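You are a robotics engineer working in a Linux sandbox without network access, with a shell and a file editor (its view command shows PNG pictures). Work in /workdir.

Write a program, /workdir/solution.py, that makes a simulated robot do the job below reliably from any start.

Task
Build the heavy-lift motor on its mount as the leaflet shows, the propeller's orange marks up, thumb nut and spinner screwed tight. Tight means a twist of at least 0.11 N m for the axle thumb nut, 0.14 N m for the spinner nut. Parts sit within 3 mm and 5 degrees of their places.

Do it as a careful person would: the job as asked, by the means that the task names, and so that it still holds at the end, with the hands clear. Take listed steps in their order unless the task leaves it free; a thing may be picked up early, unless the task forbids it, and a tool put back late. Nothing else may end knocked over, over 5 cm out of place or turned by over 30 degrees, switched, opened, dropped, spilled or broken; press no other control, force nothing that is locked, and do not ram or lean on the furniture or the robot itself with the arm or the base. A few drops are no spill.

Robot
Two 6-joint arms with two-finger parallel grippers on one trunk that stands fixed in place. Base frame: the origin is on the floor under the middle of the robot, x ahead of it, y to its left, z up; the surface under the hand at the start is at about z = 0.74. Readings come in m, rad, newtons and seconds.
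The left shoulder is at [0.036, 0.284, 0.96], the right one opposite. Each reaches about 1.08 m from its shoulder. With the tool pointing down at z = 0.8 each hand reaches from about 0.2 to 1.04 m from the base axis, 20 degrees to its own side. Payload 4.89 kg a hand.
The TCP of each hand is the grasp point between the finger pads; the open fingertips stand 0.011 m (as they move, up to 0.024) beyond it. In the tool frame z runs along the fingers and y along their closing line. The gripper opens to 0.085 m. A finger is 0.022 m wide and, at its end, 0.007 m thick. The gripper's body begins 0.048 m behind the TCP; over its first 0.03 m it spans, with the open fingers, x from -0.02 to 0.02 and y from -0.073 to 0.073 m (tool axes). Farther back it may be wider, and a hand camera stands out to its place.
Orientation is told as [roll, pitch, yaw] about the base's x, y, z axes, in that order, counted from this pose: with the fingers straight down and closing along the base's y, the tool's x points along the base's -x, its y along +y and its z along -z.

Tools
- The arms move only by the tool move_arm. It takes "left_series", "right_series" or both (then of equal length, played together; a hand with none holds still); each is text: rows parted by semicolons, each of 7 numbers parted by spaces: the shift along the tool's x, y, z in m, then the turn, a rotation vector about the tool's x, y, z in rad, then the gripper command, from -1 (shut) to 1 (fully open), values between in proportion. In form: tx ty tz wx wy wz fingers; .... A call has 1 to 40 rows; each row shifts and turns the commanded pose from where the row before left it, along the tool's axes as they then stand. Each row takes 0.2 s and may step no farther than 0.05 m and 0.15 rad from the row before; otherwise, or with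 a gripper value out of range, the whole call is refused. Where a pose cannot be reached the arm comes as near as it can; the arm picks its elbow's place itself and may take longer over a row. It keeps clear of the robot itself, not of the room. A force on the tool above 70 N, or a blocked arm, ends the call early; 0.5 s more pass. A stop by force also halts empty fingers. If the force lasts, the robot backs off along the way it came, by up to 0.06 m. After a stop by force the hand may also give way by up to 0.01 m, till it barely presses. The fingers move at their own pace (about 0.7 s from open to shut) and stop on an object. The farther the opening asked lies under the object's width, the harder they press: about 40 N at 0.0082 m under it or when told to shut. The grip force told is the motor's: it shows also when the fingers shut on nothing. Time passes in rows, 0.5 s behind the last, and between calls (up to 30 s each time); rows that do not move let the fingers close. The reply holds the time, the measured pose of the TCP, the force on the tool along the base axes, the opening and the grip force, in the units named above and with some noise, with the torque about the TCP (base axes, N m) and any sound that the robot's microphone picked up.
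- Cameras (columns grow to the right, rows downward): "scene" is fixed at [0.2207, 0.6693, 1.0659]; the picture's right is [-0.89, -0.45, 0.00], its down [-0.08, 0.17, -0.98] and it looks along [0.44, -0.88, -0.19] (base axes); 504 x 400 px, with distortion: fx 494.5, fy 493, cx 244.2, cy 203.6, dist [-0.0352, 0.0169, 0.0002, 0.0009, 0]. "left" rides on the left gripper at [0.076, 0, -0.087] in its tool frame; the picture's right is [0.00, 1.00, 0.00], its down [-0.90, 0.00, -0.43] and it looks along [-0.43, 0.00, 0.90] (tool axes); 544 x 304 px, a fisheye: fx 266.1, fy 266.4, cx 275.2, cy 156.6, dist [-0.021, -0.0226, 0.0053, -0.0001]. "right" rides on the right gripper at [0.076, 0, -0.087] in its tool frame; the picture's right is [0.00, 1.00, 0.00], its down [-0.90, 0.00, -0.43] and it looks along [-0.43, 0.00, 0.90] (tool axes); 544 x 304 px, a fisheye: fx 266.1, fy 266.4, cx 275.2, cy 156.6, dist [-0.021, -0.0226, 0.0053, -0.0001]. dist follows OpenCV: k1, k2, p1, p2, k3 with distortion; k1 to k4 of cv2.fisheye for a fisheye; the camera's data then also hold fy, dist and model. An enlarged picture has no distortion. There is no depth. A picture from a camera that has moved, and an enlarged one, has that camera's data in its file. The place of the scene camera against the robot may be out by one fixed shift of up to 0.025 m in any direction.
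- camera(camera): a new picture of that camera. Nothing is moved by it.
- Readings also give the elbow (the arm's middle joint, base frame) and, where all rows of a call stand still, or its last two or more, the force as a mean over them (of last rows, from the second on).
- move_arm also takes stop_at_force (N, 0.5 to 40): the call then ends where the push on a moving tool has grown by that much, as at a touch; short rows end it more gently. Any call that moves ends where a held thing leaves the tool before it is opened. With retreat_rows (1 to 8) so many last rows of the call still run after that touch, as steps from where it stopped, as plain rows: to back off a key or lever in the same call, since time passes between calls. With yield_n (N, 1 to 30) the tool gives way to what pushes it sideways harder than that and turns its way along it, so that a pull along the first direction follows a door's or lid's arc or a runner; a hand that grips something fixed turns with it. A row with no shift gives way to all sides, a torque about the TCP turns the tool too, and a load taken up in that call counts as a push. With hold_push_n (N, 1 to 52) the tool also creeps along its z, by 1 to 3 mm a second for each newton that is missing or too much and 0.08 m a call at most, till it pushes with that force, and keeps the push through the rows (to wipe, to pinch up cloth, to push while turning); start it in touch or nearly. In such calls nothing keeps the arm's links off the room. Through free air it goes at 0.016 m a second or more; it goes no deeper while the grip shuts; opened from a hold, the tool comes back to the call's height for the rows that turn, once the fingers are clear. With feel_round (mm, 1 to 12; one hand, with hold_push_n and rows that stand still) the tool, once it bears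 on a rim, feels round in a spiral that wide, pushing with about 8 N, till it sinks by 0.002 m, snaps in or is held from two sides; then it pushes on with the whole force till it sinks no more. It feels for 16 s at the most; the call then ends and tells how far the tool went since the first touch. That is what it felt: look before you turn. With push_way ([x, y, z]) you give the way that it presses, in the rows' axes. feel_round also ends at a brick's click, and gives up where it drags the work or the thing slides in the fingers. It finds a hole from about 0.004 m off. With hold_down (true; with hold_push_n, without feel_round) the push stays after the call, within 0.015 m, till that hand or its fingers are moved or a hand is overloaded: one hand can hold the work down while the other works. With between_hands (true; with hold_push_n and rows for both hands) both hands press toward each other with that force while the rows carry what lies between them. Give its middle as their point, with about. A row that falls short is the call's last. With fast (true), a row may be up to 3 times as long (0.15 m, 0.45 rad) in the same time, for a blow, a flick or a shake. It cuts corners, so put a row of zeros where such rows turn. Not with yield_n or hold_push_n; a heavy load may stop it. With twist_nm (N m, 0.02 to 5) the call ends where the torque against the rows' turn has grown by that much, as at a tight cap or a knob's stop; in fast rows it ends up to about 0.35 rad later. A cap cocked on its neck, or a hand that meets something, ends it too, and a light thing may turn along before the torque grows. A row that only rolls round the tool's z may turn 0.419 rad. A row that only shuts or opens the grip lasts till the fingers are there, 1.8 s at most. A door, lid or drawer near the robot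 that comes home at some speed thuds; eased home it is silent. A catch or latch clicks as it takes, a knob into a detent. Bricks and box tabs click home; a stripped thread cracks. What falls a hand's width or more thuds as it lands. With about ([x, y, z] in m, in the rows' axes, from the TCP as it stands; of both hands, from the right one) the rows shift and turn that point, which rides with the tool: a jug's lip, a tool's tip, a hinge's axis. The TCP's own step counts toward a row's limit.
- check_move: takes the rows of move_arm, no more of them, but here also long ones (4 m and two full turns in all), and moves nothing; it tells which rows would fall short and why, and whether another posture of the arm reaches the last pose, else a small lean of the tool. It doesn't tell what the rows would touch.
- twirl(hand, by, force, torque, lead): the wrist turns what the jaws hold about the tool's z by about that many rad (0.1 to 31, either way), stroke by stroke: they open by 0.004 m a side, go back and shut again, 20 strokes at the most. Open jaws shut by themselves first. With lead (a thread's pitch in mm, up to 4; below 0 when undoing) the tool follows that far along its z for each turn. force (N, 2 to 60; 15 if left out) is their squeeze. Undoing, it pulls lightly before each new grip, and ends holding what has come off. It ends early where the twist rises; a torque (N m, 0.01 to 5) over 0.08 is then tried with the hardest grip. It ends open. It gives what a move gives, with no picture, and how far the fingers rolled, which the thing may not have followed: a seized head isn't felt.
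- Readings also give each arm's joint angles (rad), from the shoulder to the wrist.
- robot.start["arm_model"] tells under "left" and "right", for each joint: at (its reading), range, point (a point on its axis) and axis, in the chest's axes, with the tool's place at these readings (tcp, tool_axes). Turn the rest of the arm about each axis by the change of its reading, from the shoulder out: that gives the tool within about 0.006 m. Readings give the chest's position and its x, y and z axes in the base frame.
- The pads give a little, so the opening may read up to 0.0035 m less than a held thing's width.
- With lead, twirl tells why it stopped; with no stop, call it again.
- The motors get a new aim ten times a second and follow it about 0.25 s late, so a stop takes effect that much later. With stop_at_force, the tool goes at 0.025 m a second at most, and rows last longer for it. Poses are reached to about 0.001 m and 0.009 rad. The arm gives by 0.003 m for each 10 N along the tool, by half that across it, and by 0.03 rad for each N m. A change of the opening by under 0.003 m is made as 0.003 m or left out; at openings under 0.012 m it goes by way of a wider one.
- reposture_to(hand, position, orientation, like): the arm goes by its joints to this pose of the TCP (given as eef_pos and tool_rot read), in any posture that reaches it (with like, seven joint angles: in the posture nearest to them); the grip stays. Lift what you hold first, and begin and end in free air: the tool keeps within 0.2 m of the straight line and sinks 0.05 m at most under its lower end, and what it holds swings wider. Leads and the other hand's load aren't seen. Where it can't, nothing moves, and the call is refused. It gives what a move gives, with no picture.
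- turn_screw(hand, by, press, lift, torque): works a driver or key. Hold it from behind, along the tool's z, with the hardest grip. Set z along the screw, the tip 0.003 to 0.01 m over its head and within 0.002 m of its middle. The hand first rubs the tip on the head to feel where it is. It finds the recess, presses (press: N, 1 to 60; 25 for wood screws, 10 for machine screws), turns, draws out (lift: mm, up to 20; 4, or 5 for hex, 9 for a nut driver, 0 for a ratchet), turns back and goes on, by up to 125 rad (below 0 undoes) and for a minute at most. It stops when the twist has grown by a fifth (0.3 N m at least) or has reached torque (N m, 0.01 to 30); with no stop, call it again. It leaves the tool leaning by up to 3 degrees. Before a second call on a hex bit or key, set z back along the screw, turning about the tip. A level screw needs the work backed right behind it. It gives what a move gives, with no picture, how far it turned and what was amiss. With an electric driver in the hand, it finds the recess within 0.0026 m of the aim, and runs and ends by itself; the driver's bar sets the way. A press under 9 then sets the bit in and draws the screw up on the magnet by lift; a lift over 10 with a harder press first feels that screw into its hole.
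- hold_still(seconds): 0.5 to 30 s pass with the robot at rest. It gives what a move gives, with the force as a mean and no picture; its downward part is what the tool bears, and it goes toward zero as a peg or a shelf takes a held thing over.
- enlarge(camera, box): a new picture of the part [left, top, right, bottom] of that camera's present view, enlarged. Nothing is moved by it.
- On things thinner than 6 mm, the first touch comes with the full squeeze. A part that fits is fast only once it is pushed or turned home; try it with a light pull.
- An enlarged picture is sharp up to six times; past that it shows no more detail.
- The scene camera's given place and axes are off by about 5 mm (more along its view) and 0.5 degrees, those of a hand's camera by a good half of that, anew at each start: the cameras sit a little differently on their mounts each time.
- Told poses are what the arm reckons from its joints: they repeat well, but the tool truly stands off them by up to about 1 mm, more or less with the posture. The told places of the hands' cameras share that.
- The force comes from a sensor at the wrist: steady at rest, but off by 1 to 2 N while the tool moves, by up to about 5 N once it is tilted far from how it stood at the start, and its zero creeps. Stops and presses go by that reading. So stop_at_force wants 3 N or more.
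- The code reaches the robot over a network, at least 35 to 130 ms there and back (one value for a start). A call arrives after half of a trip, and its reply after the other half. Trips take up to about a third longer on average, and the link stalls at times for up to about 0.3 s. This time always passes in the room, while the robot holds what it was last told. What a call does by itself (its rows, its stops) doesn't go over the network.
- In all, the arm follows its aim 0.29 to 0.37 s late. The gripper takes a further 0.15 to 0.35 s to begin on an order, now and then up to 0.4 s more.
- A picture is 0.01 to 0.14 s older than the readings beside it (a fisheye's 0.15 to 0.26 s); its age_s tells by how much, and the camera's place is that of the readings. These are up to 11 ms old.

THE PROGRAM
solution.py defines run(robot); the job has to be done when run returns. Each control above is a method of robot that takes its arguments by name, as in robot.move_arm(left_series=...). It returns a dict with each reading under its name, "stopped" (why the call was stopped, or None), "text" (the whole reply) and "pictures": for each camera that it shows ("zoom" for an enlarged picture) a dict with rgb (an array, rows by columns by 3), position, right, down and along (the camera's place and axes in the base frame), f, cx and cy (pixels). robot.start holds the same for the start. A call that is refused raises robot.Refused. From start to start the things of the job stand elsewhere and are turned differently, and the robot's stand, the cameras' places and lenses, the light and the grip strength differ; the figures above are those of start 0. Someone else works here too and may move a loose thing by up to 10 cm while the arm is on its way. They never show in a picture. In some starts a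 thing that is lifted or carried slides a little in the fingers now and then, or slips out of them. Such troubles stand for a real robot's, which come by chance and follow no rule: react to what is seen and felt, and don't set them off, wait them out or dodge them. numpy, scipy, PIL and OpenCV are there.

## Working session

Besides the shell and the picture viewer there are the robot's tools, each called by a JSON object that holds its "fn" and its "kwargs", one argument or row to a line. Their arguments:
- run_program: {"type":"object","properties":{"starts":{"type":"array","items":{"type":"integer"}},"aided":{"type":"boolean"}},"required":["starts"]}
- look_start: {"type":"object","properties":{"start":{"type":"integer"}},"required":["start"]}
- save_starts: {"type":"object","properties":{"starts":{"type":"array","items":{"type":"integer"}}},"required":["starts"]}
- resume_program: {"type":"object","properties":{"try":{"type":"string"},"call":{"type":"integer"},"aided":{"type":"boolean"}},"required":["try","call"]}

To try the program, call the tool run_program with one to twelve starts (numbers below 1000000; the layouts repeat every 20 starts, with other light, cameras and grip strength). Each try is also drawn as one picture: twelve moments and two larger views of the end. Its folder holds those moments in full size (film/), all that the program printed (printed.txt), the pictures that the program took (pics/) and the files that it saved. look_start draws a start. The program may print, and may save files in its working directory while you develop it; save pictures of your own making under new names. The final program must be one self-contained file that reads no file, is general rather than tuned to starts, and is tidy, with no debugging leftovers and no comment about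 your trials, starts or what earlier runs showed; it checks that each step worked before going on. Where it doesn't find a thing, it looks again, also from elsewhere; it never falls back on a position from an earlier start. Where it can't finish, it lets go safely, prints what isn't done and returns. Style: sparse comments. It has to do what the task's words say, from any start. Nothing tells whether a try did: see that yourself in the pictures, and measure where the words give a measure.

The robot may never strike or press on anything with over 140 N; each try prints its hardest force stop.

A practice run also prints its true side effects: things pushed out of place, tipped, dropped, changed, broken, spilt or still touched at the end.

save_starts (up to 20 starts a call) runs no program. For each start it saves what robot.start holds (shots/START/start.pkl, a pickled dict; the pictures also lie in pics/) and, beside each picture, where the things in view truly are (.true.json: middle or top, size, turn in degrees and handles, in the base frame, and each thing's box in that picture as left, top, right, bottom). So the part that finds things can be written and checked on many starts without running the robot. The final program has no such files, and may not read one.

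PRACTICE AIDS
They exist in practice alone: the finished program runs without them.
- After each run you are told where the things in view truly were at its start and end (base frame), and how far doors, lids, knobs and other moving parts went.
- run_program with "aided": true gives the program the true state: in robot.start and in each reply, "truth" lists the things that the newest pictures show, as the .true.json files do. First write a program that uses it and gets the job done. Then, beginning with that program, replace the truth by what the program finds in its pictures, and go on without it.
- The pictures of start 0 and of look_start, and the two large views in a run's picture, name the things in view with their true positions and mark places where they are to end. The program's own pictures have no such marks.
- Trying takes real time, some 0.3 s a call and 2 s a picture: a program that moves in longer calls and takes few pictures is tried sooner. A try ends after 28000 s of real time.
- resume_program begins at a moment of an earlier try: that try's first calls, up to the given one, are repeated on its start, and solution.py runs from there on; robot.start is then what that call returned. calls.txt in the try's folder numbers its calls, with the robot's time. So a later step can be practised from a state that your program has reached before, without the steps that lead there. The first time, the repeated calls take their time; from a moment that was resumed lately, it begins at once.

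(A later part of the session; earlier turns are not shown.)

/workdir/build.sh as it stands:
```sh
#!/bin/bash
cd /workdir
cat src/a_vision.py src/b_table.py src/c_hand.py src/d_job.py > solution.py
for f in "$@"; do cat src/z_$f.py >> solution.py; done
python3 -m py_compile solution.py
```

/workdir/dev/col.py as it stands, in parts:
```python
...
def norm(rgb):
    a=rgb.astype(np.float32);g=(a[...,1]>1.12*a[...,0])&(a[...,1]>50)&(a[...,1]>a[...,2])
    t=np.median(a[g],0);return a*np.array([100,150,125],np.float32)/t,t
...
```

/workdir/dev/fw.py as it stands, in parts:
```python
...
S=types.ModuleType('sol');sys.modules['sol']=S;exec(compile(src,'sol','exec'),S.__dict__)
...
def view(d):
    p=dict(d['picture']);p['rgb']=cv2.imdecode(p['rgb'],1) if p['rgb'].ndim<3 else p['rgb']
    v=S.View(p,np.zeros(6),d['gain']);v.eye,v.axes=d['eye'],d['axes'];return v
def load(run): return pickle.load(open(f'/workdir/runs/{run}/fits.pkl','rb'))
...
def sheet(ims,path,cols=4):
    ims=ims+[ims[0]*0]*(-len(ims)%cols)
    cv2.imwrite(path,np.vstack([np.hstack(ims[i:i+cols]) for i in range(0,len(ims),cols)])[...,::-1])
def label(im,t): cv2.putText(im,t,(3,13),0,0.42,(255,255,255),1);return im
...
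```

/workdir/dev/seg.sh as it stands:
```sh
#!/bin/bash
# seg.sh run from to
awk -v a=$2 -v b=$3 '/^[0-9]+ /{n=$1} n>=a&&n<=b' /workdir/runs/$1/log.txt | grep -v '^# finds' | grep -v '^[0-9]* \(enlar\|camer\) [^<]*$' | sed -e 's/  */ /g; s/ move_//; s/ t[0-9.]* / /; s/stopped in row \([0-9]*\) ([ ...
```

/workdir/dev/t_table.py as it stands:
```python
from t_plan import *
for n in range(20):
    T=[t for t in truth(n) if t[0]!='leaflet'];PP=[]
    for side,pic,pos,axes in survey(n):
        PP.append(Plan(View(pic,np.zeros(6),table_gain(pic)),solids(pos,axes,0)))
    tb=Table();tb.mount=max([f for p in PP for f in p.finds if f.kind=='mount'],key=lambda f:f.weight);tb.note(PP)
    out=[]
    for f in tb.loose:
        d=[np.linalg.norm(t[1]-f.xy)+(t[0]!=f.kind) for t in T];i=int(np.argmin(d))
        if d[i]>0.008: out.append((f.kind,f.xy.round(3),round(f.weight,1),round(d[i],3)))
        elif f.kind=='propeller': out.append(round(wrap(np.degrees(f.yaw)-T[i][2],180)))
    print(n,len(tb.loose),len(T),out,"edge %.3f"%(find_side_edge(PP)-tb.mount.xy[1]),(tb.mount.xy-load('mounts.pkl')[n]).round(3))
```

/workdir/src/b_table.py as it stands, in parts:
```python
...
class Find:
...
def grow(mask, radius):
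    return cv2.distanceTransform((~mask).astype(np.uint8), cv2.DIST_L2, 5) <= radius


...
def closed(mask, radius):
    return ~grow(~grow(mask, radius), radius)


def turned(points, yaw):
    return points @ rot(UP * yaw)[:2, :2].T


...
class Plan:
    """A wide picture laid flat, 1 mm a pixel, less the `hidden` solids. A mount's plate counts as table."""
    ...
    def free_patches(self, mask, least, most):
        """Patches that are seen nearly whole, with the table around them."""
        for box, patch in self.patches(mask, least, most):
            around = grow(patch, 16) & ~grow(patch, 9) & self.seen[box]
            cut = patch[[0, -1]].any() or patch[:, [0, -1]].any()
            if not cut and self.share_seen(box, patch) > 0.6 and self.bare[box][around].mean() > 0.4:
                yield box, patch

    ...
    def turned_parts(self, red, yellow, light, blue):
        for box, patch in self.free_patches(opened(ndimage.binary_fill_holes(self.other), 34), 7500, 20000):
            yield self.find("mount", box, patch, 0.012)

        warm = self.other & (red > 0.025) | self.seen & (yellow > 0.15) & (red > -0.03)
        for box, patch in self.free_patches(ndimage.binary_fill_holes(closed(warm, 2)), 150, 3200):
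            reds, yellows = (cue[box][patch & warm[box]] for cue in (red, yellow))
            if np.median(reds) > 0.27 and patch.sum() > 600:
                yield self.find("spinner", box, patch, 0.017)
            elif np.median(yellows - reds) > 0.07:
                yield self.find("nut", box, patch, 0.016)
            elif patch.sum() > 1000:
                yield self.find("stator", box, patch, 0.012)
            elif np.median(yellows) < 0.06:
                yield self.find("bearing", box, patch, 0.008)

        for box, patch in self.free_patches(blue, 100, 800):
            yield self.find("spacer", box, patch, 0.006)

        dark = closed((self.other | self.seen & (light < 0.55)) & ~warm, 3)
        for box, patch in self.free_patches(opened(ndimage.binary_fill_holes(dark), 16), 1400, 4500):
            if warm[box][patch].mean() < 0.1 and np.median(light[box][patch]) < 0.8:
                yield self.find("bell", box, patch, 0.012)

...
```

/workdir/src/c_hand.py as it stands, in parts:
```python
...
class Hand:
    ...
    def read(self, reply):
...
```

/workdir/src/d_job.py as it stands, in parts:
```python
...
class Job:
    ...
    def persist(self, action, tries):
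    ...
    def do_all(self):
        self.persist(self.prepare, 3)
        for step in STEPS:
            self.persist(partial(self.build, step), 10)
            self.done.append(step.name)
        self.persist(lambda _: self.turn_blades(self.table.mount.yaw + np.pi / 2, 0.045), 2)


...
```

```bash
cd /workdir && dev/seg.sh 032_start82 240 372 200 | grep -v "two_views\|look_over\|park\|^# TROUBLE\|release" | cut -c1-175
```

```text
240 r grasp>settle [0.7668,-0.2094,0.8222] [0.006,0.0,-0.002] F[-0.4,0.4,0.3] gap 0.046 0.0
241 r fetch>grasp [0.7674,-0.2092,0.768] [0.006,0.0,-0.002] F[-0.4,0.6,0.5] gap 0.046 0.1
242 r grasp>set_gap [0.7675,-0.2092,0.768] [0.006,0.0,-0.002] F[-0.9,0.5,0.6] gap 0.0348 17.8
243 enlar r grasp>zoom <nut [0.768,-0.209,0.759] z[0.74,0.777] y176.0 tilt 0>
# fit spinner grasp moved [0.2 1.2 0. ] at [ 0.7675 -0.2082 0.74 ] tilt 0.0 match 0.60
244 r _all>lower [0.767,-0.2086,0.9142] [0.0,-0.001,-0.002] F[-0.3,0.5,0.0] gap 0.0312 0.1 STOP r8 DROP ++ heard: thud
247 camer r plan>look <nut [0.745,-0.333,0.757] z[0.73,0.785] y179.0 tilt 143>
# fit spinner is_on moved [-1.3 -5.4 7. ] at [ 0.6227 -0.1353 0.855 ] tilt 0.4 match 0.08
# is_on spinner match 0.08 tilt 0.006 over 10.0 [-1.3836 -5.3624]
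# pose spinner moved [-4.1 4. ] at [ 0.6053 -0.1166 0.8653] tilt 110.6 match 0.30
# astray spinner match 0.30 tilt 1.931 bottom 101.7 [-18.7258 13.3364]
# pose spinner moved [-1.1 5.6] at [ 0.741 -0.3438 0.7736] tilt 144.0 match 0.83
# grip spinner 2.51 (True, ([ 0. , -0.5, -1.8]), (1.1), False, (33.7))
259 r fetch>grasp [0.7514,-0.3029,0.8284] [0.003,-0.497,-1.81] F[0.3,-1.0,-0.1] gap 0.0464 0.0
260 r grasp>settle [0.75,-0.3026,0.8284] [0.002,-0.499,-1.808] F[0.1,-0.6,-0.1] gap 0.0464 0.0
261 r grasp>settle [0.7513,-0.3028,0.8282] [0.002,-0.499,-1.808] F[-0.7,-0.8,0.1] gap 0.0464 0.1
262 r fetch>grasp [0.7444,-0.3295,0.7775] [0.002,-0.499,-1.808] F[0.0,0.0,0.6] gap 0.0464 0.0
263 r grasp>set_gap [0.7444,-0.3294,0.7776] [0.002,-0.499,-1.808] F[0.1,-0.1,0.5] gap 0.0348 17.8
264 r set_down>straighten [0.7519,-0.2971,0.839] [0.002,0.002,-1.806] F[-0.1,0.3,-0.4] gap 0.0348 17.4
265 r fetch>set_down [0.6833,-0.3196,0.8229] [0.001,-0.002,-1.874] F[0.3,-0.3,-0.2] gap 0.0312 0.1 STOP r5 DROP
268 camer r plan>look <nut [0.74,-0.288,0.757] z[0.732,0.783] y171.0 tilt 143>
# fit spinner is_on moved [-1.7 -5.5 7.1] at [ 0.6223 -0.1354 0.8551] tilt 0.2 match 0.09
# is_on spinner match 0.09 tilt 0.003 over 10.1 [-1.7157 -5.4197]
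# pose spinner moved [-3.6 -2.1] at [ 0.607 -0.1345 0.868 ] tilt 132.6 match 0.27
# astray spinner match 0.27 tilt 2.314 bottom 98.3 [-17.0265 -4.6258]
# pose spinner moved [-0.6 5.6] at [ 0.7367 -0.2999 0.7726] tilt 142.7 match 0.83
# grip spinner 2.49 (True, ([ 0. , -0.5 , -1.75]), (1.1), False, (33.1))
280 r fetch>grasp [0.7439,-0.258,0.8275] [0.002,-0.501,-1.756] F[0.2,-0.6,0.3] gap 0.0464 0.2
281 r grasp>settle [0.7439,-0.2578,0.8274] [0.002,-0.503,-1.758] F[0.0,-0.4,0.2] gap 0.0464 0.0
282 r fetch>grasp [0.7393,-0.2849,0.7771] [0.002,-0.503,-1.758] F[-0.2,0.1,0.4] gap 0.0464 0.1
283 r grasp>set_gap [0.7393,-0.2849,0.7772] [0.002,-0.503,-1.758] F[-0.3,-0.1,0.7] gap 0.0348 17.4
284 r set_down>straighten [0.7458,-0.2521,0.8388] [0.002,0.003,-1.756] F[-0.1,0.4,-0.7] gap 0.0348 17.4
285 r fetch>set_down [0.6797,-0.3597,0.7923] [-0.005,1.099,-1.604] F[3.3,-0.4,1.5] gap 0.0348 17.4
286 r fetch>set_down [0.68,-0.3605,0.7679] [-0.005,1.1,-1.602] F[2.7,0.0,2.7] gap 0.0348 18.0 STOP r15 touch
287 r fetch>set_down [0.6799,-0.3606,0.7687] [-0.007,1.1,-1.604] F[2.8,-0.4,1.6] gap 0.0348 18.1
289 r set_down>straighten [0.6785,-0.4231,0.8003] [0.0,0.003,-1.602] F[0.1,0.1,-0.3] gap 0.0493 0.1
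292 camer r plan>look <nut [0.684,-0.271,0.758] z[0.735,0.78] y174.0 tilt 90>
# pose spinner moved [ 0. -2.4] at [ 0.685 -0.2528 0.7569] tilt 88.6 match 0.81
# grip spinner 1.55 (True, ([ 0. , -0.5 , 1.46]), (1.05), False, (10.6))
299 r fetch>grasp [0.6799,-0.2987,0.8204] [-0.007,-0.499,1.463] F[0.9,0.0,0.4] gap 0.046 0.0
300 r grasp>settle [0.6799,-0.2986,0.8195] [-0.007,-0.499,1.461] F[1.0,0.2,0.4] gap 0.046 0.0
301 r fetch>grasp [0.6827,-0.2719,0.7708] [-0.007,-0.499,1.461] F[0.8,0.3,0.8] gap 0.046 0.1
302 r grasp>set_gap [0.6827,-0.272,0.7708] [-0.007,-0.499,1.461] F[0.9,0.3,0.7] gap 0.0348 17.7
303 r set_down>straighten [0.679,-0.3055,0.832] [0.0,-0.249,1.457] F[0.6,0.1,-0.3] gap 0.0304 0.0 STOP r7 DROP
307 camer r plan>look <nut [0.685,-0.276,0.757] z[0.73,0.784] y172.0 tilt 143>
# fit spinner is_on moved [-2.1 -5.2 8.3] at [ 0.6219 -0.1351 0.8563] tilt 0.5 match 0.08
# is_on spinner match 0.08 tilt 0.009 over 11.3 [-2.1098 -5.0481]
# pose spinner moved [-3.6 3.6] at [ 0.6054 -0.1197 0.8651] tilt 117.1 match 0.26
# astray spinner match 0.26 tilt 2.043 bottom 99.7 [-18.6387 10.2537]
# pose spinner moved [-2.7 -3.7] at [ 0.6875 -0.2656 0.7718] tilt 143.0 match 0.78
# grip spinner 2.49 (True, ([ 0. , -0.5, 1.3]), (1.1), False, (33.8))
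319 r fetch>grasp [0.6758,-0.3063,0.8275] [-0.007,-0.499,1.3] F[0.9,0.0,0.6] gap 0.0455 0.1
320 r grasp>settle [0.6757,-0.3062,0.8264] [-0.007,-0.499,1.3] F[1.1,0.2,0.5] gap 0.0455 0.0
321 r fetch>grasp [0.6832,-0.2796,0.7763] [-0.007,-0.499,1.3] F[0.9,0.0,-0.4] gap 0.0455 0.1
322 r grasp>set_gap [0.6833,-0.2797,0.7764] [0.0,-0.504,1.296] F[0.9,-0.1,-0.2] gap 0.0343 18.4
323 r set_down>straighten [0.6741,-0.3128,0.8371] [0.0,0.0,1.295] F[-0.1,-0.1,-0.7] gap 0.0343 17.6
324 r fetch>set_down [0.6765,-0.3362,0.8231] [0.0,0.0,-0.148] F[0.4,0.5,0.0] gap 0.0312 0.0 STOP r13 DROP
327 camer r plan>look <nut [0.63,-0.314,0.757] z[0.727,0.787] y-133.0 tilt 124>
# fit spinner is_on moved [-1.8 -5.3 6.6] at [ 0.6223 -0.1352 0.8546] tilt 0.6 match 0.07
# is_on spinner match 0.07 tilt 0.010 over 9.6 [-1.7702 -5.2174]
# pose spinner moved [-5.5 2.6] at [ 0.6022 -0.1225 0.8661] tilt 112.6 match 0.27
# astray spinner match 0.27 tilt 1.965 bottom 102.0 [-21.8596 7.432 ]
# pose spinner moved [ 2. -3.8] at [ 0.6212 -0.3008 0.7675] tilt 122.9 match 0.78
# grip spinner 2.14 (True, ([ 0. , -0.5 , 2.09]), (1.1), False, (24.6))
339 r fetch>grasp [0.6439,-0.3407,0.8266] [-0.002,-0.497,2.094] F[0.3,-1.0,1.6] gap 0.0464 0.1
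340 r grasp>settle [0.644,-0.3407,0.8267] [-0.002,-0.497,2.094] F[0.3,-0.9,1.5] gap 0.0464 0.0
341 r fetch>grasp [0.6301,-0.3164,0.7744] [-0.002,-0.497,2.094] F[0.7,-0.8,1.4] gap 0.0464 0.0
342 r grasp>set_gap [0.6302,-0.3164,0.7745] [-0.002,-0.497,2.094] F[0.2,-1.1,3.9] gap 0.0348 17.7
343 r set_down>straighten [0.6474,-0.3452,0.8357] [0.003,-0.002,2.093] F[-0.5,-0.1,-0.6] gap 0.0348 17.6
344 r fetch>set_down [0.6438,-0.352,0.816] [0.002,0.0,0.431] F[0.0,0.1,-0.2] gap 0.0304 0.0 STOP r15 DROP
347 camer r plan>look <nut [0.558,-0.025,0.758] z[0.734,0.781] y-96.0 tilt 90>
# fit spinner is_on moved [-1.3 -5.5 6. ] at [ 0.6227 -0.1354 0.854 ] tilt 0.3 match 0.09
# is_on spinner match 0.09 tilt 0.005 over 9.0 [-1.389 -5.4795]
# pose spinner moved [-3.6 3.8] at [ 0.605 -0.1195 0.8647] tilt 114.2 match 0.27
# astray spinner match 0.27 tilt 1.994 bottom 100.1 [-19.0879 10.454 ]
# pose spinner moved [3.4 0.6] at [ 0.5382 -0.0229 0.756 ] tilt 86.7 match 0.91
# grip spinner 1.51 (True, ([0. , 0. , 3.02]), (1.1), False_, (21.7))
359 r fetch>grasp [0.5494,-0.0242,0.8205] [0.0,0.0,3.021] F[-0.3,0.0,-0.2] gap 0.046 0.2
360 r grasp>settle [0.5512,-0.0245,0.8195] [0.0,0.0,3.021] F[-0.4,0.2,-0.4] gap 0.046 0.0
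361 r grasp>settle [0.5495,-0.0244,0.8199] [0.0,0.0,3.021] F[-0.1,-0.4,-0.1] gap 0.046 0.1
362 r fetch>grasp [0.5508,-0.0249,0.7718] [0.0,0.0,3.021] F[0.0,-0.4,-0.1] gap 0.046 0.1
363 r grasp>set_gap [0.5509,-0.0249,0.772] [0.0,0.0,3.021] F[0.2,-0.4,2.6] gap 0.0348 17.5
364 r fetch>set_down [0.5504,-0.0251,0.7949] [0.0,0.0,3.021] F[-0.1,0.0,-1.3] gap 0.0348 17.9
365 r fetch>set_down [0.5206,0.0405,0.7908] [0.002,1.101,1.604] F[0.9,-1.0,-0.5] gap 0.0348 17.6
366 r fetch>set_down [0.5206,0.0404,0.7649] [0.002,1.103,1.604] F[1.5,-0.6,3.8] gap 0.0348 17.2
368 r set_down>straighten [0.5186,0.1025,0.7953] [-0.002,-0.003,1.599] F[-0.2,-0.4,-0.9] gap 0.0488 0.1
372 camer l plan>look <nut [0.527,0.039,0.758] z[0.74,0.777] y109.0 tilt 0>
```

```bash
cd /workdir && python3 - <<'E'
p='src/b_table.py';s=open(p).read()
s=s.replace("""        for box, patch in self.free_patches(ndimage.binary_fill_holes(closed(warm, 2)), 150, 3200):
""","""        whole = ndimage.binary_fill_holes(closed(warm, 2))
        for box, patch in self.free_patches(whole & ~necks(whole), 150, 3200):
""")
s=s.replace("""def turned(points, yaw):""","""def necks(mask):
    \"\"\"The lines along which round patches touch.\"\"\"
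    cores = cv2.distanceTransform(mask.view(np.uint8), cv2.DIST_L2, 5)
    cores = (cores > 8) & (cores > ndimage.maximum_filter(cores, 15) - 1.5)
    owner = cv2.distanceTransformWithLabels((~grow(cores, 3)).view(np.uint8), cv2.DIST_L2, 5)[1]
    return ndimage.maximum_filter(owner, 3) > owner


def turned(points, yaw):""")
open('/tmp/b_try.py','w').write(s)
E
cat > dev/t_merge.py <<'E'
import sys,pickle; sys.path.insert(0,'/workdir/dev')
from fw import *
P=[p for p in pickle.load(open('/workdir/runs/022_start75/plans.pkl','rb')) if 425<p['n']<480]
ims=[]
for p in P:
    keep={}
    o=S.Plan.turned_parts
    def tp(self,red,yellow,light,blue):
        keep['warm']=self.other & (red > 0.025) | self.seen & (yellow > 0.15) & (red > -0.03);keep['ry']=red,yellow
        return o(self,red,yellow,light,blue)
    S.Plan.turned_parts=tp
    pl=S.Plan(view(p),p['hidden'],S.Find('mount',p['mount'][0],yaw=p['mount'][1]));S.Plan.turned_parts=o
    c=((np.array([0.54,-0.032])-S.Plan.CORNER)*1000).astype(int);b=np.s_[c[0]-50:c[0]+50,c[1]-50:c[1]+50]
    r,y=keep['ry'];im=np.dstack([(r[b]*600+50).clip(0,255),((y-r)[b]*800).clip(0,255)*keep['warm'][b],keep['warm'][b]*120]).astype(np.uint8)
    ims.append(label(cv2.resize(im,None,fx=2,fy=2,interpolation=0),str(p['n'])))
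    print(p['n'],[(f.kind[:4],*f.xy.round(3).tolist()) for f in pl.finds if np.linalg.norm(f.xy-(0.54,-0.03))<0.06])
sheet(ims,'/workdir/dev/out.png',6)
E
python3 dev/t_merge.py
```

```text
427 [('spin', 0.543, -0.028)]
430 [('spin', 0.545, -0.024)]
432 [('spin', 0.542, -0.027)]
434 [('spin', 0.547, -0.02)]
436 [('stat', 0.542, -0.029)]
440 [('spin', 0.541, -0.026)]
442 [('stat', 0.546, -0.026)]
444 [('stat', 0.546, -0.023)]
446 [('spin', 0.543, -0.026)]
448 []
450 []
454 [('spin', 0.54, -0.024)]
456 [('stat', 0.547, -0.023)]
458 [('stat', 0.544, -0.026)]
460 [('stat', 0.543, -0.031)]
462 []
464 []
468 [('spin', 0.543, -0.029)]
478 [('spin', 0.543, -0.029)]
```

View /workdir/dev/out.png

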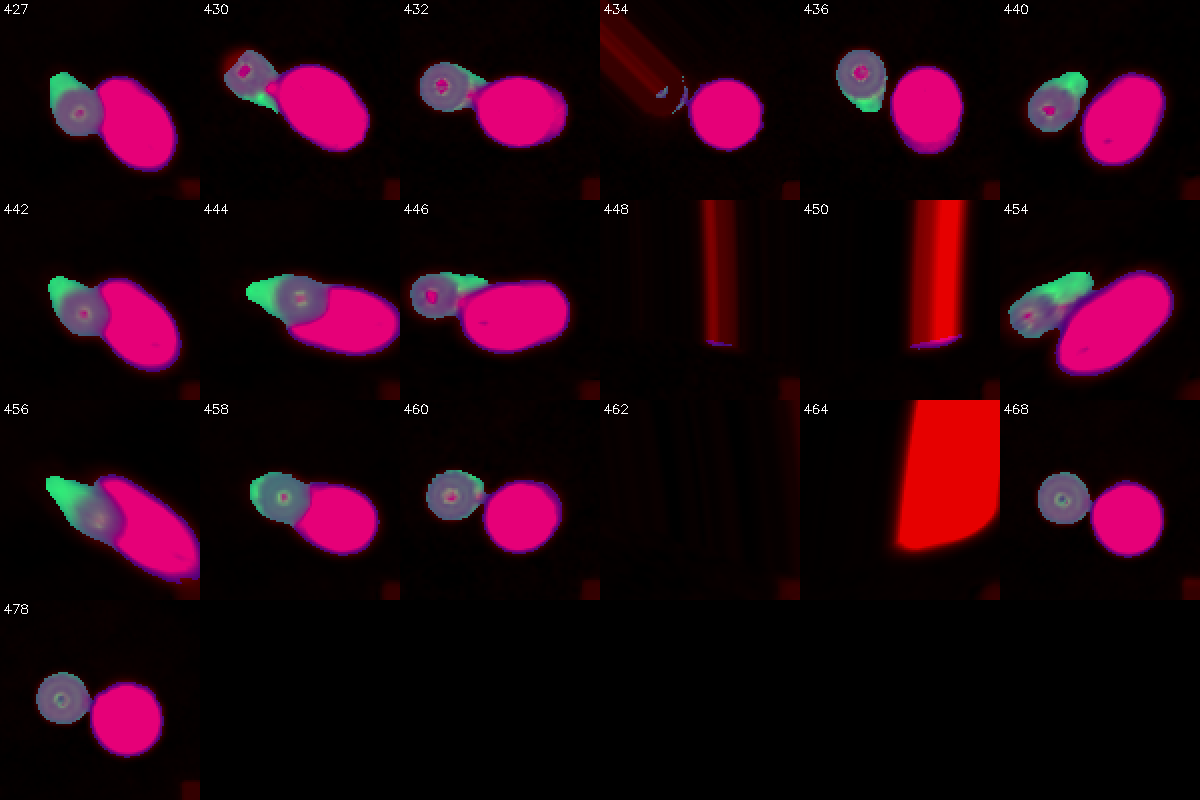

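```bash
cd /workdir && python3 - <<'E'
p='src/b_table.py';s=open(p).read()
s=s.replace("""        for box, patch in self.free_patches(ndimage.binary_fill_holes(closed(warm, 2)), 150, 3200):
""","""        for box, patch in self.free_patches(parted(ndimage.binary_fill_holes(closed(warm, 2)), 8), 150, 3200):
""")
s=s.replace("""def turned(points, yaw):""","""def parted(mask, radius):
    \"\"\"Cuts patches apart where they are joined by a neck narrower than twice the radius.\"\"\"
    distance, core = cv2.distanceTransformWithLabels(grow(~mask, radius).view(np.uint8), cv2.DIST_L2, 5)
    return mask & ((distance > 2.5 * radius) | (ndimage.maximum_filter(core, 3) == core))


def turned(points, yaw):""")
open(p,'w').write(s)
p='src/d_job.py';s=open(p).read()
s=s.replace("self.persist(partial(self.build, step), 10)","self.persist(partial(self.build, step), 15)")
open(p,'w').write(s)
E
python3 dev/t_merge.py; ./build.sh; cd dev; python3 t_table.py
```

```text
427 [('spin', 0.543, -0.028)]
430 [('spin', 0.545, -0.024)]
432 [('nut', 0.534, -0.052), ('spin', 0.546, -0.016)]
434 [('spin', 0.547, -0.02)]
436 [('nut', 0.535, -0.049), ('spin', 0.549, -0.019)]
440 [('nut', 0.535, -0.049), ('spin', 0.543, -0.017)]
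442 [('stat', 0.546, -0.026)]
444 [('stat', 0.546, -0.023)]
446 [('spin', 0.543, -0.026)]
448 []
450 []
454 [('spin', 0.54, -0.024)]
456 [('stat', 0.547, -0.023)]
458 [('stat', 0.544, -0.026)]
460 [('nut', 0.536, -0.051), ('spin', 0.546, -0.018)]
462 []
464 []
468 [('nut', 0.537, -0.05), ('spin', 0.546, -0.019)]
478 [('nut', 0.537, -0.05), ('spin', 0.546, -0.019)]
0 8 8 [-1] edge -0.684 [-0. -0.]
1 8 8 [('propeller', array([ 0.82, -0.37]), np.float64(3.1), np.float64(0.01))] edge -0.691 [-0. -0.]
2 8 8 [-1, ('nut', array([ 0.41, -0.04]), np.float64(4.0), np.float64(0.01))] edge -0.675 [ 0. -0.]
3 8 8 [-1, ('bell', array([ 0.77, -0.28]), np.float64(1.1), np.float64(0.012))] edge -0.681 [-0.  0.]
4 8 8 [-1] edge -0.674 [0. 0.]
5 8 8 [-1] edge -0.669 [-0.  0.]
6 8 8 [-1] edge -0.689 [-0. -0.]
7 8 8 [0] edge -0.681 [0. 0.]
8 8 8 [-1] edge -0.680 [-0. -0.]
9 8 8 [-1] edge -0.669 [-0. -0.]
10 8 8 [-1] edge -0.691 [-0. -0.]
11 8 8 [-1] edge -0.678 [-0. -0.]
12 8 8 [-1] edge -0.663 [ 0. -0.]
13 8 8 [-1] edge -0.664 [-0. -0.]
14 8 8 [-1] edge -0.658 [-0. -0.]
15 8 8 [-1] edge -0.681 [ 0. -0.]
16 8 8 [-1, ('bearing', array([ 0.83, -0.15]), np.float64(2.3), np.float64(0.009))] edge -0.676 [-0. -0.]
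17 8 8 [-1] edge -0.667 [ 0. -0.]
18 8 8 [-1] edge -0.658 [0. 0.]
19 8 8 [-1] edge -0.682 [ 0. -0.]
```

```bash
cd /workdir && ./build.sh dbg drop
```

```text
(no output)
```

{"fn": "run_program", "kwargs": {
  "starts": [81,87,88,89,90,91,92,93,94,95],
  "aided": true
}}

```text
start 81: the program ran to its end; ended at 1136 s after 488 calls; force stops 0; side effects: none; picture: runs/033_start81/film.png
truly, at the start (base frame, m): wound stator middle [0.759, -0.188, 0.747], turned -93.0 degrees; ball bearing middle [0.704, 0.187, 0.744], turned -12.0 degrees; bearing spacer middle [0.571, 0.07, 0.745], turned -161.0 degrees; ball bearing middle [0.532, -0.24, 0.744], turned 170.0 degrees; rotor bell middle [0.748, 0.016, 0.769], turned 73.0 degrees; two-blade propeller middle [0.816, -0.363, 0.744], turned -150.0 degrees; axle thumb nut middle [0.544, 0.194, 0.753], turned 165.0 degrees; spinner nut middle [0.569, -0.037, 0.758], turned -47.0 degrees; leaflet middle [0.913, -0.035, 0.873], turned -90.0 degrees
truly, at the end (base frame, m): wound stator middle [0.625, -0.13, 0.8], turned 174.0 degrees; rotor bell middle [0.625, -0.13, 0.822], turned 82.0 degrees; two-blade propeller middle [0.625, -0.131, 0.841], turned -90.0 degrees; axle thumb nut middle [0.625, -0.13, 0.851], turned -154.0 degrees; spinner nut middle [0.625, -0.13, 0.863], turned -8.0 degrees
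The motor is built.

start 87: the program ran to its end; ended at 953 s after 386 calls; force stops 0; side effects: none; picture: runs/033_start87/film.png
truly, at the start (base frame, m): wound stator middle [0.605, -0.203, 0.747], turned 43.0 degrees; ball bearing middle [0.61, 0.068, 0.744], turned 108.0 degrees; bearing spacer middle [0.559, -0.128, 0.745], turned 18.0 degrees; ball bearing middle [0.798, -0.061, 0.744], turned 136.0 degrees; rotor bell middle [0.738, -0.235, 0.769], turned 115.0 degrees; two-blade propeller middle [0.535, -0.404, 0.744], turned 131.0 degrees; axle thumb nut middle [0.802, -0.007, 0.753], turned 87.0 degrees; spinner nut middle [0.822, -0.247, 0.758], turned -98.0 degrees
truly, at the end (base frame, m): wound stator middle [0.675, -0.08, 0.8], turned -94.0 degrees; rotor bell middle [0.675, -0.08, 0.822], turned 115.0 degrees; two-blade propeller middle [0.675, -0.08, 0.841], turned 89.0 degrees; axle thumb nut middle [0.675, -0.08, 0.851], turned 180.0 degrees; spinner nut middle [0.675, -0.08, 0.863], turned -99.0 degrees
The motor is built.

start 88: the program ran to its end; ended at 354 s after 181 calls; force stops 11, the hardest at 91 N; side effects: none; picture: runs/033_start88/film.png
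truly, at the start (base frame, m): wound stator middle [0.742, -0.167, 0.747], turned 34.0 degrees; ball bearing middle [0.643, 0.218, 0.744], turned -18.0 degrees; bearing spacer middle [0.851, 0.186, 0.745], turned -5.0 degrees; ball bearing middle [0.833, -0.086, 0.744], turned -92.0 degrees; rotor bell middle [0.62, -0.108, 0.769], turned 170.0 degrees; two-blade propeller middle [0.739, -0.401, 0.744], turned 179.0 degrees; axle thumb nut middle [0.879, 0.104, 0.753], turned -169.0 degrees; spinner nut middle [0.63, -0.198, 0.758], turned 71.0 degrees
truly, at the end (base frame, m): wound stator middle [0.725, -0.03, 0.8], turned 33.0 degrees; ball bearing middle [0.725, -0.03, 0.812], turned -17.0 degrees; bearing spacer middle [0.913, -0.036, 0.745], turned 117.0 degrees; ball bearing middle [0.832, -0.087, 0.744], turned -95.0 degrees; rotor bell middle [0.62, -0.108, 0.769], turned 170.0 degrees; two-blade propeller middle [0.739, -0.401, 0.744], turned 179.0 degrees; axle thumb nut middle [0.879, 0.104, 0.753], turned -169.0 degrees; spinner nut middle [0.63, -0.198, 0.758], turned 71.0 degrees; leaflet middle [1.032, -0.113, 0.873], turned -91.0 degrees
Stopped: the right hand was stopped: stopped in row 2 (right hand): the force on the tool passed its limit at 87 N (the readings are from after the stop); the commanded pose is now the measured one. Not done: spacer, upper bearing, rotor bell, thumb nut, propeller, spinner.
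The hands are not clear: the right hand was stopped: stopped in row 2 (right hand): the force on the tool passed its limit at 88 N (the readings are from after the stop); the commanded pose is now the measured one.

start 89: the program ran to its end; ended at 1077 s after 460 calls; force stops 0; side effects: none; picture: runs/033_start89/film.png
truly, at the start (base frame, m): wound stator middle [0.766, 0.006, 0.747], turned 117.0 degrees; ball bearing middle [0.607, 0.038, 0.744], turned -6.0 degrees; bearing spacer middle [0.551, 0.197, 0.745], turned 160.0 degrees; ball bearing middle [0.604, -0.016, 0.744], turned 121.0 degrees; rotor bell middle [0.598, -0.15, 0.769], turned 90.0 degrees; two-blade propeller middle [0.686, -0.351, 0.744], turned -99.0 degrees; axle thumb nut middle [0.708, -0.126, 0.753], turned -80.0 degrees; spinner nut middle [0.805, -0.104, 0.758], turned -62.0 degrees
truly, at the end (base frame, m): wound stator middle [0.675, -0.029, 0.8], turned 88.0 degrees; rotor bell middle [0.675, -0.03, 0.822], turned 93.0 degrees; two-blade propeller middle [0.674, -0.029, 0.841], turned 90.0 degrees; axle thumb nut middle [0.675, -0.03, 0.851], turned -126.0 degrees; spinner nut middle [0.675, -0.03, 0.864], turned -60.0 degrees
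The motor is built.

start 90: the program ran to its end; ended at 1375 s after 566 calls; force stops 0; side effects: none; picture: runs/033_start90/film.png
truly, at the start (base frame, m): wound stator middle [0.433, 0.18, 0.747], turned -157.0 degrees; ball bearing middle [0.76, 0.22, 0.744], turned -82.0 degrees; bearing spacer middle [0.524, -0.097, 0.745], turned -170.0 degrees; ball bearing middle [0.545, 0.293, 0.744], turned 73.0 degrees; rotor bell middle [0.733, -0.144, 0.769], turned -7.0 degrees; two-blade propeller middle [0.741, -0.334, 0.744], turned -111.0 degrees; axle thumb nut middle [0.624, 0.081, 0.753], turned 91.0 degrees; spinner nut middle [0.571, -0.161, 0.758], turned -120.0 degrees
truly, at the end (base frame, m): wound stator middle [0.625, -0.03, 0.8], turned -155.0 degrees; rotor bell middle [0.625, -0.03, 0.822], turned -126.0 degrees; two-blade propeller middle [0.625, -0.03, 0.841], turned -90.0 degrees; axle thumb nut middle [0.625, -0.03, 0.851], turned 128.0 degrees; spinner nut middle [0.625, -0.03, 0.863], turned 138.0 degrees
The motor is built.

start 91: the program ran to its end; ended at 1034 s after 415 calls; force stops 0; side effects: none; picture: runs/033_start91/film.png
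truly, at the start (base frame, m): wound stator middle [0.619, 0.235, 0.747], turned -101.0 degrees; ball bearing middle [0.528, 0.14, 0.744], turned 9.0 degrees; bearing spacer middle [0.695, -0.005, 0.745], turned -29.0 degrees; ball bearing middle [0.749, 0.062, 0.744], turned -16.0 degrees; rotor bell middle [0.559, -0.078, 0.769], turned -18.0 degrees; two-blade propeller middle [0.674, -0.174, 0.744], turned 78.0 degrees; axle thumb nut middle [0.577, 0.138, 0.753], turned -105.0 degrees; spinner nut middle [0.54, 0.068, 0.758], turned 121.0 degrees
truly, at the end (base frame, m): wound stator middle [0.625, 0.02, 0.8], turned -101.0 degrees; rotor bell middle [0.625, 0.02, 0.822], turned -15.0 degrees; two-blade propeller middle [0.625, 0.02, 0.841], turned 91.0 degrees; spinner nut middle [0.625, 0.02, 0.864], turned 157.0 degrees
The motor is built.

start 92: the program ran to its end; ended at 1252 s after 497 calls; force stops 0; side effects: none; picture: runs/033_start92/film.png
truly, at the start (base frame, m): wound stator middle [0.627, -0.236, 0.747], turned -90.0 degrees; ball bearing middle [0.579, 0.101, 0.744], turned -32.0 degrees; bearing spacer middle [0.682, 0.014, 0.745], turned 14.0 degrees; ball bearing middle [0.666, 0.185, 0.744], turned 92.0 degrees; rotor bell middle [0.689, 0.085, 0.769], turned -170.0 degrees; two-blade propeller middle [0.637, -0.404, 0.744], turned -29.0 degrees; axle thumb nut middle [0.754, 0.071, 0.753], turned 100.0 degrees; spinner nut middle [0.74, -0.268, 0.758], turned 82.0 degrees; leaflet middle [0.921, -0.058, 0.873], turned -92.0 degrees
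truly, at the end (base frame, m): wound stator middle [0.625, -0.08, 0.8], turned 159.0 degrees; rotor bell middle [0.625, -0.08, 0.822], turned -126.0 degrees; two-blade propeller middle [0.625, -0.079, 0.841], turned -90.0 degrees; axle thumb nut middle [0.625, -0.08, 0.851], turned 77.0 degrees; spinner nut middle [0.626, -0.08, 0.864], turned 86.0 degrees
The motor is built.

start 93: the program ran to its end; ended at 1098 s after 436 calls; force stops 0; side effects: none; picture: runs/033_start93/film.png
truly, at the start (base frame, m): wound stator middle [0.543, -0.021, 0.747], turned 35.0 degrees; ball bearing middle [0.706, 0.087, 0.744], turned -160.0 degrees; bearing spacer middle [0.473, 0.031, 0.745], turned 3.0 degrees; ball bearing middle [0.632, 0.103, 0.744], turned 33.0 degrees; rotor bell middle [0.46, -0.199, 0.769], turned -101.0 degrees; two-blade propeller middle [0.657, -0.252, 0.744], turned -147.0 degrees; axle thumb nut middle [0.668, 0.164, 0.753], turned -170.0 degrees; spinner nut middle [0.784, -0.435, 0.758], turned -63.0 degrees; leaflet middle [0.917, -0.119, 0.873], turned -86.0 degrees
truly, at the end (base frame, m): wound stator middle [0.625, -0.13, 0.8], turned 50.0 degrees; rotor bell middle [0.625, -0.13, 0.822], turned -142.0 degrees; two-blade propeller middle [0.625, -0.13, 0.841], turned -89.0 degrees; axle thumb nut middle [0.625, -0.13, 0.851], turned -177.0 degrees; spinner nut middle [0.625, -0.13, 0.864], turned 1.0 degrees
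The motor is built.

start 94: the program ran to its end; ended at 1068 s after 433 calls; force stops 0; side effects: none; picture: runs/033_start94/film.png
truly, at the start (base frame, m): wound stator middle [0.659, -0.176, 0.747], turned -89.0 degrees; ball bearing middle [0.602, -0.005, 0.744], turned -127.0 degrees; bearing spacer middle [0.7, -0.005, 0.745], turned 85.0 degrees; ball bearing middle [0.659, 0.184, 0.744], turned -23.0 degrees; rotor bell middle [0.508, -0.257, 0.769], turned 14.0 degrees; two-blade propeller middle [0.678, -0.457, 0.744], turned 129.0 degrees; axle thumb nut middle [0.764, -0.038, 0.753], turned 66.0 degrees; spinner nut middle [0.753, -0.245, 0.758], turned -87.0 degrees
truly, at the end (base frame, m): wound stator middle [0.675, -0.08, 0.8], turned -86.0 degrees; rotor bell middle [0.675, -0.08, 0.822], turned 147.0 degrees; two-blade propeller middle [0.675, -0.08, 0.841], turned 92.0 degrees; axle thumb nut middle [0.675, -0.08, 0.851], turned 69.0 degrees; spinner nut middle [0.675, -0.08, 0.864], turned -87.0 degrees
The motor is built.

start 95: the program ran to its end; ended at 1409 s after 590 calls; force stops 0; side effects: none; picture: runs/033_start95/film.png
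truly, at the start (base frame, m): wound stator middle [0.499, 0.179, 0.747], turned 178.0 degrees; ball bearing middle [0.59, 0.284, 0.744], turned 83.0 degrees; bearing spacer middle [0.663, 0.157, 0.745], turned 70.0 degrees; ball bearing middle [0.512, 0.079, 0.744], turned -41.0 degrees; rotor bell middle [0.659, -0.141, 0.769], turned 29.0 degrees; two-blade propeller middle [0.731, 0.131, 0.744], turned -86.0 degrees; axle thumb nut middle [0.577, 0.16, 0.753], turned 108.0 degrees; spinner nut middle [0.536, -0.035, 0.758], turned 152.0 degrees
truly, at the end (base frame, m): wound stator middle [0.625, 0.07, 0.8], turned -104.0 degrees; rotor bell middle [0.625, 0.07, 0.822], turned 29.0 degrees; two-blade propeller middle [0.626, 0.07, 0.841], turned -90.0 degrees; axle thumb nut middle [0.625, 0.07, 0.851], turned 92.0 degrees; spinner nut middle [0.625, 0.07, 0.864], turned 91.0 degrees
The motor is built.
```

```bash
cd /workdir; dev/seg.sh 033_start88 105 181 250 | sed 's/the force on the tool passed its limit at/LIMIT/; s/(the readings.*//; s/++ stops so far.*//' | grep -v "^# TROUBLE\|release" | cut -c1-160 | head -70
```

```text
# pose spacer moved [0.5 0.8] at [0.8513 0.1853 0.7402] tilt 1.9 match 0.86
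# grip spacer 0.0 (True, ([ 0., 0., -0.]), (0.0), True_, (1.4))
106 l fetch>grasp [0.8508,0.1857,0.7948] [-0.002,0.0,0.002] F[0.1,-0.4,0.5] gap 0.0281 0.0
# fit spacer grasp moved [0.3 0.2 0. ] at [0.8515 0.1855 0.74 ] tilt 0.0 match 0.81
108 l grasp>settle [0.8509,0.1856,0.7947] [-0.002,0.0,0.002] F[0.0,-0.6,0.6] gap 0.0281 0.0
109 l fetch>grasp [0.8526,0.1853,0.7647] [-0.002,0.0,0.002] F[0.4,-1.0,0.7] gap 0.0281 0.1
110 l grasp>set_gap [0.8526,0.1853,0.7647] [-0.002,0.0,0.002] F[0.1,-0.5,0.2] gap 0.0167 17.2
111 enlar l grasp>zoom <spacer [0.851,0.185,0.745] z[0.74,0.75] y-6.0 tilt 0>
# fit spacer grasp moved [ 0.1 -0.2 0. ] at [0.8516 0.1853 0.74 ] tilt 0.0 match 0.79
112 l _all>_dropping_lower [0.8522,0.1855,0.8145] [-0.002,0.0,0.002] F[-0.1,-0.6,-0.3] gap 0.0167 17.5
113 l _all>_dropping_lower [0.7618,0.0331,0.8797] [-0.002,0.0,0.002] F[0.2,-0.1,-0.2] gap 0.0167 17.6
114 l _all>_dropping_lower [0.7618,0.0337,0.8799] [-0.164,-0.338,-0.005] F[0.1,-1.4,-0.4] gap 0.0167 17.3
115 l _all>_dropping_lower [0.7619,0.0337,0.8798] [-0.164,-0.338,-0.005] F[0.2,-1.2,0.1] gap 0.0372 0.2 ++ heard: thud
116 l _all>_dropping_lower [0.7618,0.0329,0.8794] [0.0,-0.002,0.003] F[-0.1,-0.4,0.2] gap 0.0372 0.0
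# INJECT spacer share 0.70 [0.7628 0.0335 0.8801]
118 l clear>look_over [0.7618,0.033,0.9696] [0.0,-0.002,0.003] F[0.2,-0.6,-0.5] gap 0.0851 0.1
119 camer l plan>look <spacer [0.905,-0.031,0.745] z[0.74,0.75] y0.0 tilt 0>
120 l clear>park [0.4203,0.531,1.0599] [-0.002,0.004,0.002] F[0.1,-1.0,-0.3] gap 0.0851 0.0
121 l is_on>two_views [0.723,-0.0316,0.9193] [0.004,0.004,0.595] F[0.0,-0.3,-0.1] gap 0.0851 0.1
123 l is_on>two_views [0.7254,-0.0298,0.9202] [0.002,-0.003,-0.602] F[-0.5,-0.6,0.0] gap 0.0851 0.1
# fit spacer is_on moved [ -0. 0.1 -10.4] at [ 0.7248 -0.0304 0.8056] tilt 0.7 match 0.33
# is_on spacer match 0.33 tilt 0.012 over -10.4 [-0.0594 0.025 ]
# pose spacer moved [-0.3 -0.3] at [ 0.7283 -0.0274 0.8236] tilt 83.0 match 0.40
# astray spacer match 0.40 tilt 1.449 bottom 75.3 [3.3843 3.0924]
125 l call_up>park [0.4202,0.5303,1.0605] [-0.004,-0.005,-0.002] F[-0.2,-0.5,-0.3] gap 0.0851 0.1
126 r fetch>look_over [0.8407,-0.0622,0.9683] [0.002,0.005,-0.002] F[0.0,-0.5,0.3] gap 0.0851 0.2
128 r locate>two_views [0.8506,-0.0577,0.92] [-0.004,0.003,-0.602] F[0.2,0.2,0.8] gap 0.0851 0.1
130 r locate>two_views [0.8496,-0.0572,0.9201] [0.0,0.0,0.598] F[0.2,-0.4,0.4] gap 0.0851 0.2
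# pose spacer moved [0.6 0.7] at [ 0.9054 -0.0318 0.7399] tilt 2.7 match 0.91
# grip spacer 0.0 (True, ([ 0. , -0.25, 0. ]), (-0.25), False, (14.1))
132 r fetch>grasp [0.8834,-0.0382,0.7632] [-0.009,0.0,0.12] F[0.2,-0.3,5.7] gap 0.0315 0.4 STOP r10 LIMIT 77 N 
134 r clear>park [0.8838,-0.0366,0.7619] [-0.007,-0.003,0.122] F[-2.6,-0.7,5.8] gap 0.0433 0.8 STOP r3 LIMIT 70 N 
136 r clear>park [0.8847,-0.034,0.732] [-0.004,-0.012,0.123] F[-1.6,2.8,26.4] gap 0.0882 7.4 
137 r clear>park [0.88,-0.0441,0.7378] [0.0,-0.007,0.115] F[-1.7,-0.4,8.9] gap 0.0882 0.0 STOP r2 DROP 
138 r clear>park [0.88,-0.0442,0.7818] [-0.002,-0.009,0.115] F[-0.2,-0.3,0.3] gap 0.0851 0.0 
139 r clear>park [0.4205,-0.5301,1.0601] [-0.003,0.002,0.003] F[0.3,-0.2,0.7] gap 0.0851 0.2 
140 r is_on>two_views [0.7244,-0.0307,0.9208] [-0.004,-0.001,0.598] F[0.3,-0.4,0.7] gap 0.0851 0.0 
142 r is_on>two_views [0.7255,-0.0305,0.9201] [0.002,-0.002,-0.599] F[-0.1,-0.9,1.2] gap 0.0851 0.0 
# fit spacer is_on moved [-0.3 0.2 -9.9] at [ 0.7247 -0.0305 0.8061] tilt 1.7 match 0.31
# is_on spacer match 0.31 tilt 0.030 over -9.9 [-0.2498 0.0319]
# pose spacer moved [-4.4 -0.5] at [ 0.7199 -0.0287 0.825 ] tilt 30.8 match 0.39
# astray spacer match 0.39 tilt 0.538 bottom 80.9 [-5.0835 2.0049]
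144 r fetch>look_over [0.8414,-0.0617,0.97] [0.003,0.002,0.002] F[-0.2,-0.5,0.4] gap 0.0851 0.1 
146 r locate>two_views [0.859,-0.0525,0.9195] [0.003,0.003,0.604] F[0.1,-0.1,1.1] gap 0.0851 0.0 
148 r locate>two_views [0.8591,-0.0526,0.9197] [0.004,0.004,0.602] F[0.3,-0.4,1.3] gap 0.0851 0.2 
149 r locate>two_views [0.8597,-0.0538,0.9201] [0.0,-0.002,1.799] F[0.3,-0.3,0.8] gap 0.0851 0.0 
# pose spacer moved [0.7 0.3] at [ 0.9053 -0.032 0.7411] tilt 2.3 match 0.86
# grip spacer 0.0 (True, ([0. , 0.25, 3.14]), (0.25), False, (16.3))
151 r fetch>grasp [0.8595,-0.0534,0.9186] [0.0,-0.002,1.798] F[0.5,-0.3,0.9] gap 0.0851 0.0 
152 r fetch>grasp [0.8813,-0.04,0.7551] [0.01,0.005,2.773] F[-0.6,0.0,1.3] gap 0.0467 5.7 STOP r13 LIMIT 74 N 
154 r clear>park [0.8841,-0.0377,0.7283] [0.004,0.009,2.761] F[4.5,3.4,8.9] gap 0.0882 3.0 
155 r clear>park [0.4154,-0.5292,1.0501] [-0.004,0.003,-0.011] F[0.5,-0.3,1.0] gap 0.0851 0.0 
156 r is_on>two_views [0.7257,-0.0312,0.9201] [-0.004,0.003,-0.601] F[-0.1,-0.5,1.0] gap 0.0851 0.0 
157 enlar r two_views>zoom <spacer [0.906,-0.036,0.745] z[0.74,0.75] y103.0 tilt 180> <bearing [0.832,-0.087,0.744] z[0.74,0.748] y-95.0 tilt 0>
158 r is_on>two_views [0.7253,-0.0305,0.9204] [-0.002,0.0,0.595] F[0.3,-0.5,0.7] gap 0.0851 0.1 
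# fit spacer is_on moved [-0.2 -0.1 -9.2] at [ 0.7248 -0.0308 0.8068] tilt 0.9 match 0.33
# is_on spacer match 0.33 tilt 0.015 over -9.2 [-0.2422 -0.2009]
# pose spacer moved [-1.9 -0.6] at [ 0.7219 -0.0314 0.8068] tilt 14.2 match 0.45
# astray spacer match 0.45 tilt 0.248 bottom 64.8 [-3.0855 -0.7134]
160 r fetch>look_over [0.8412,-0.0624,0.9695] [-0.002,0.002,0.0] F[0.5,-0.3,0.5] gap 0.0851 0.0 
162 r locate>two_views [0.8605,-0.0574,0.9204] [-0.002,-0.002,-0.597] F[0.8,-0.4,0.8] gap 0.0851 0.1 
164 r locate>two_views [0.8595,-0.058,0.9203] [0.002,-0.002,-1.8] F[0.5,-0.3,1.0] gap 0.0851 0.1 
# pose spacer moved [ 1.2 -0.1] at [ 0.9071 -0.0381 0.7402] tilt 11.4 match 0.87
# grip spacer 0.2 (True, ([ 0. , -0.25, -0.59]), (-0.06), False, (22.0))
166 r fetch>grasp [0.8843,-0.0303,0.7632] [0.005,-0.002,-0.927] F[2.4,2.2,4.6] gap 0.0308 0.1 STOP r12 LIMIT 80 N 
168 r clear>park [0.8855,-0.0298,0.7622] [0.004,-0.002,-0.928] F[-1.7,0.7,6.8] gap 0.0422 1.6 STOP r3 LIMIT 74 N 
170 r clear>park [0.8866,-0.029,0.7599] [0.002,-0.004,-0.928] F[0.2,0.0,6.4] gap 0.0547 0.5 STOP r3 LIMIT 70 N 
172 r clear>park [0.8868,-0.0287,0.7476] [0.002,-0.007,-0.929] F[-8.4,-3.3,52.7] gap 0.0882 25.2 
173 r clear>park [0.8866,-0.0294,0.7548] [-0.007,-0.003,-0.928] F[-3.4,-2.2,18.5] gap 0.0711 6.4 STOP r2 LIMIT 91 N 
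175 r clear>park [0.8885,-0.028,0.7501] [-0.007,-0.004,-0.927] F[-0.4,0.9,6.5] gap 0.0859 2.4 STOP r2 LIMIT 73 N 
```

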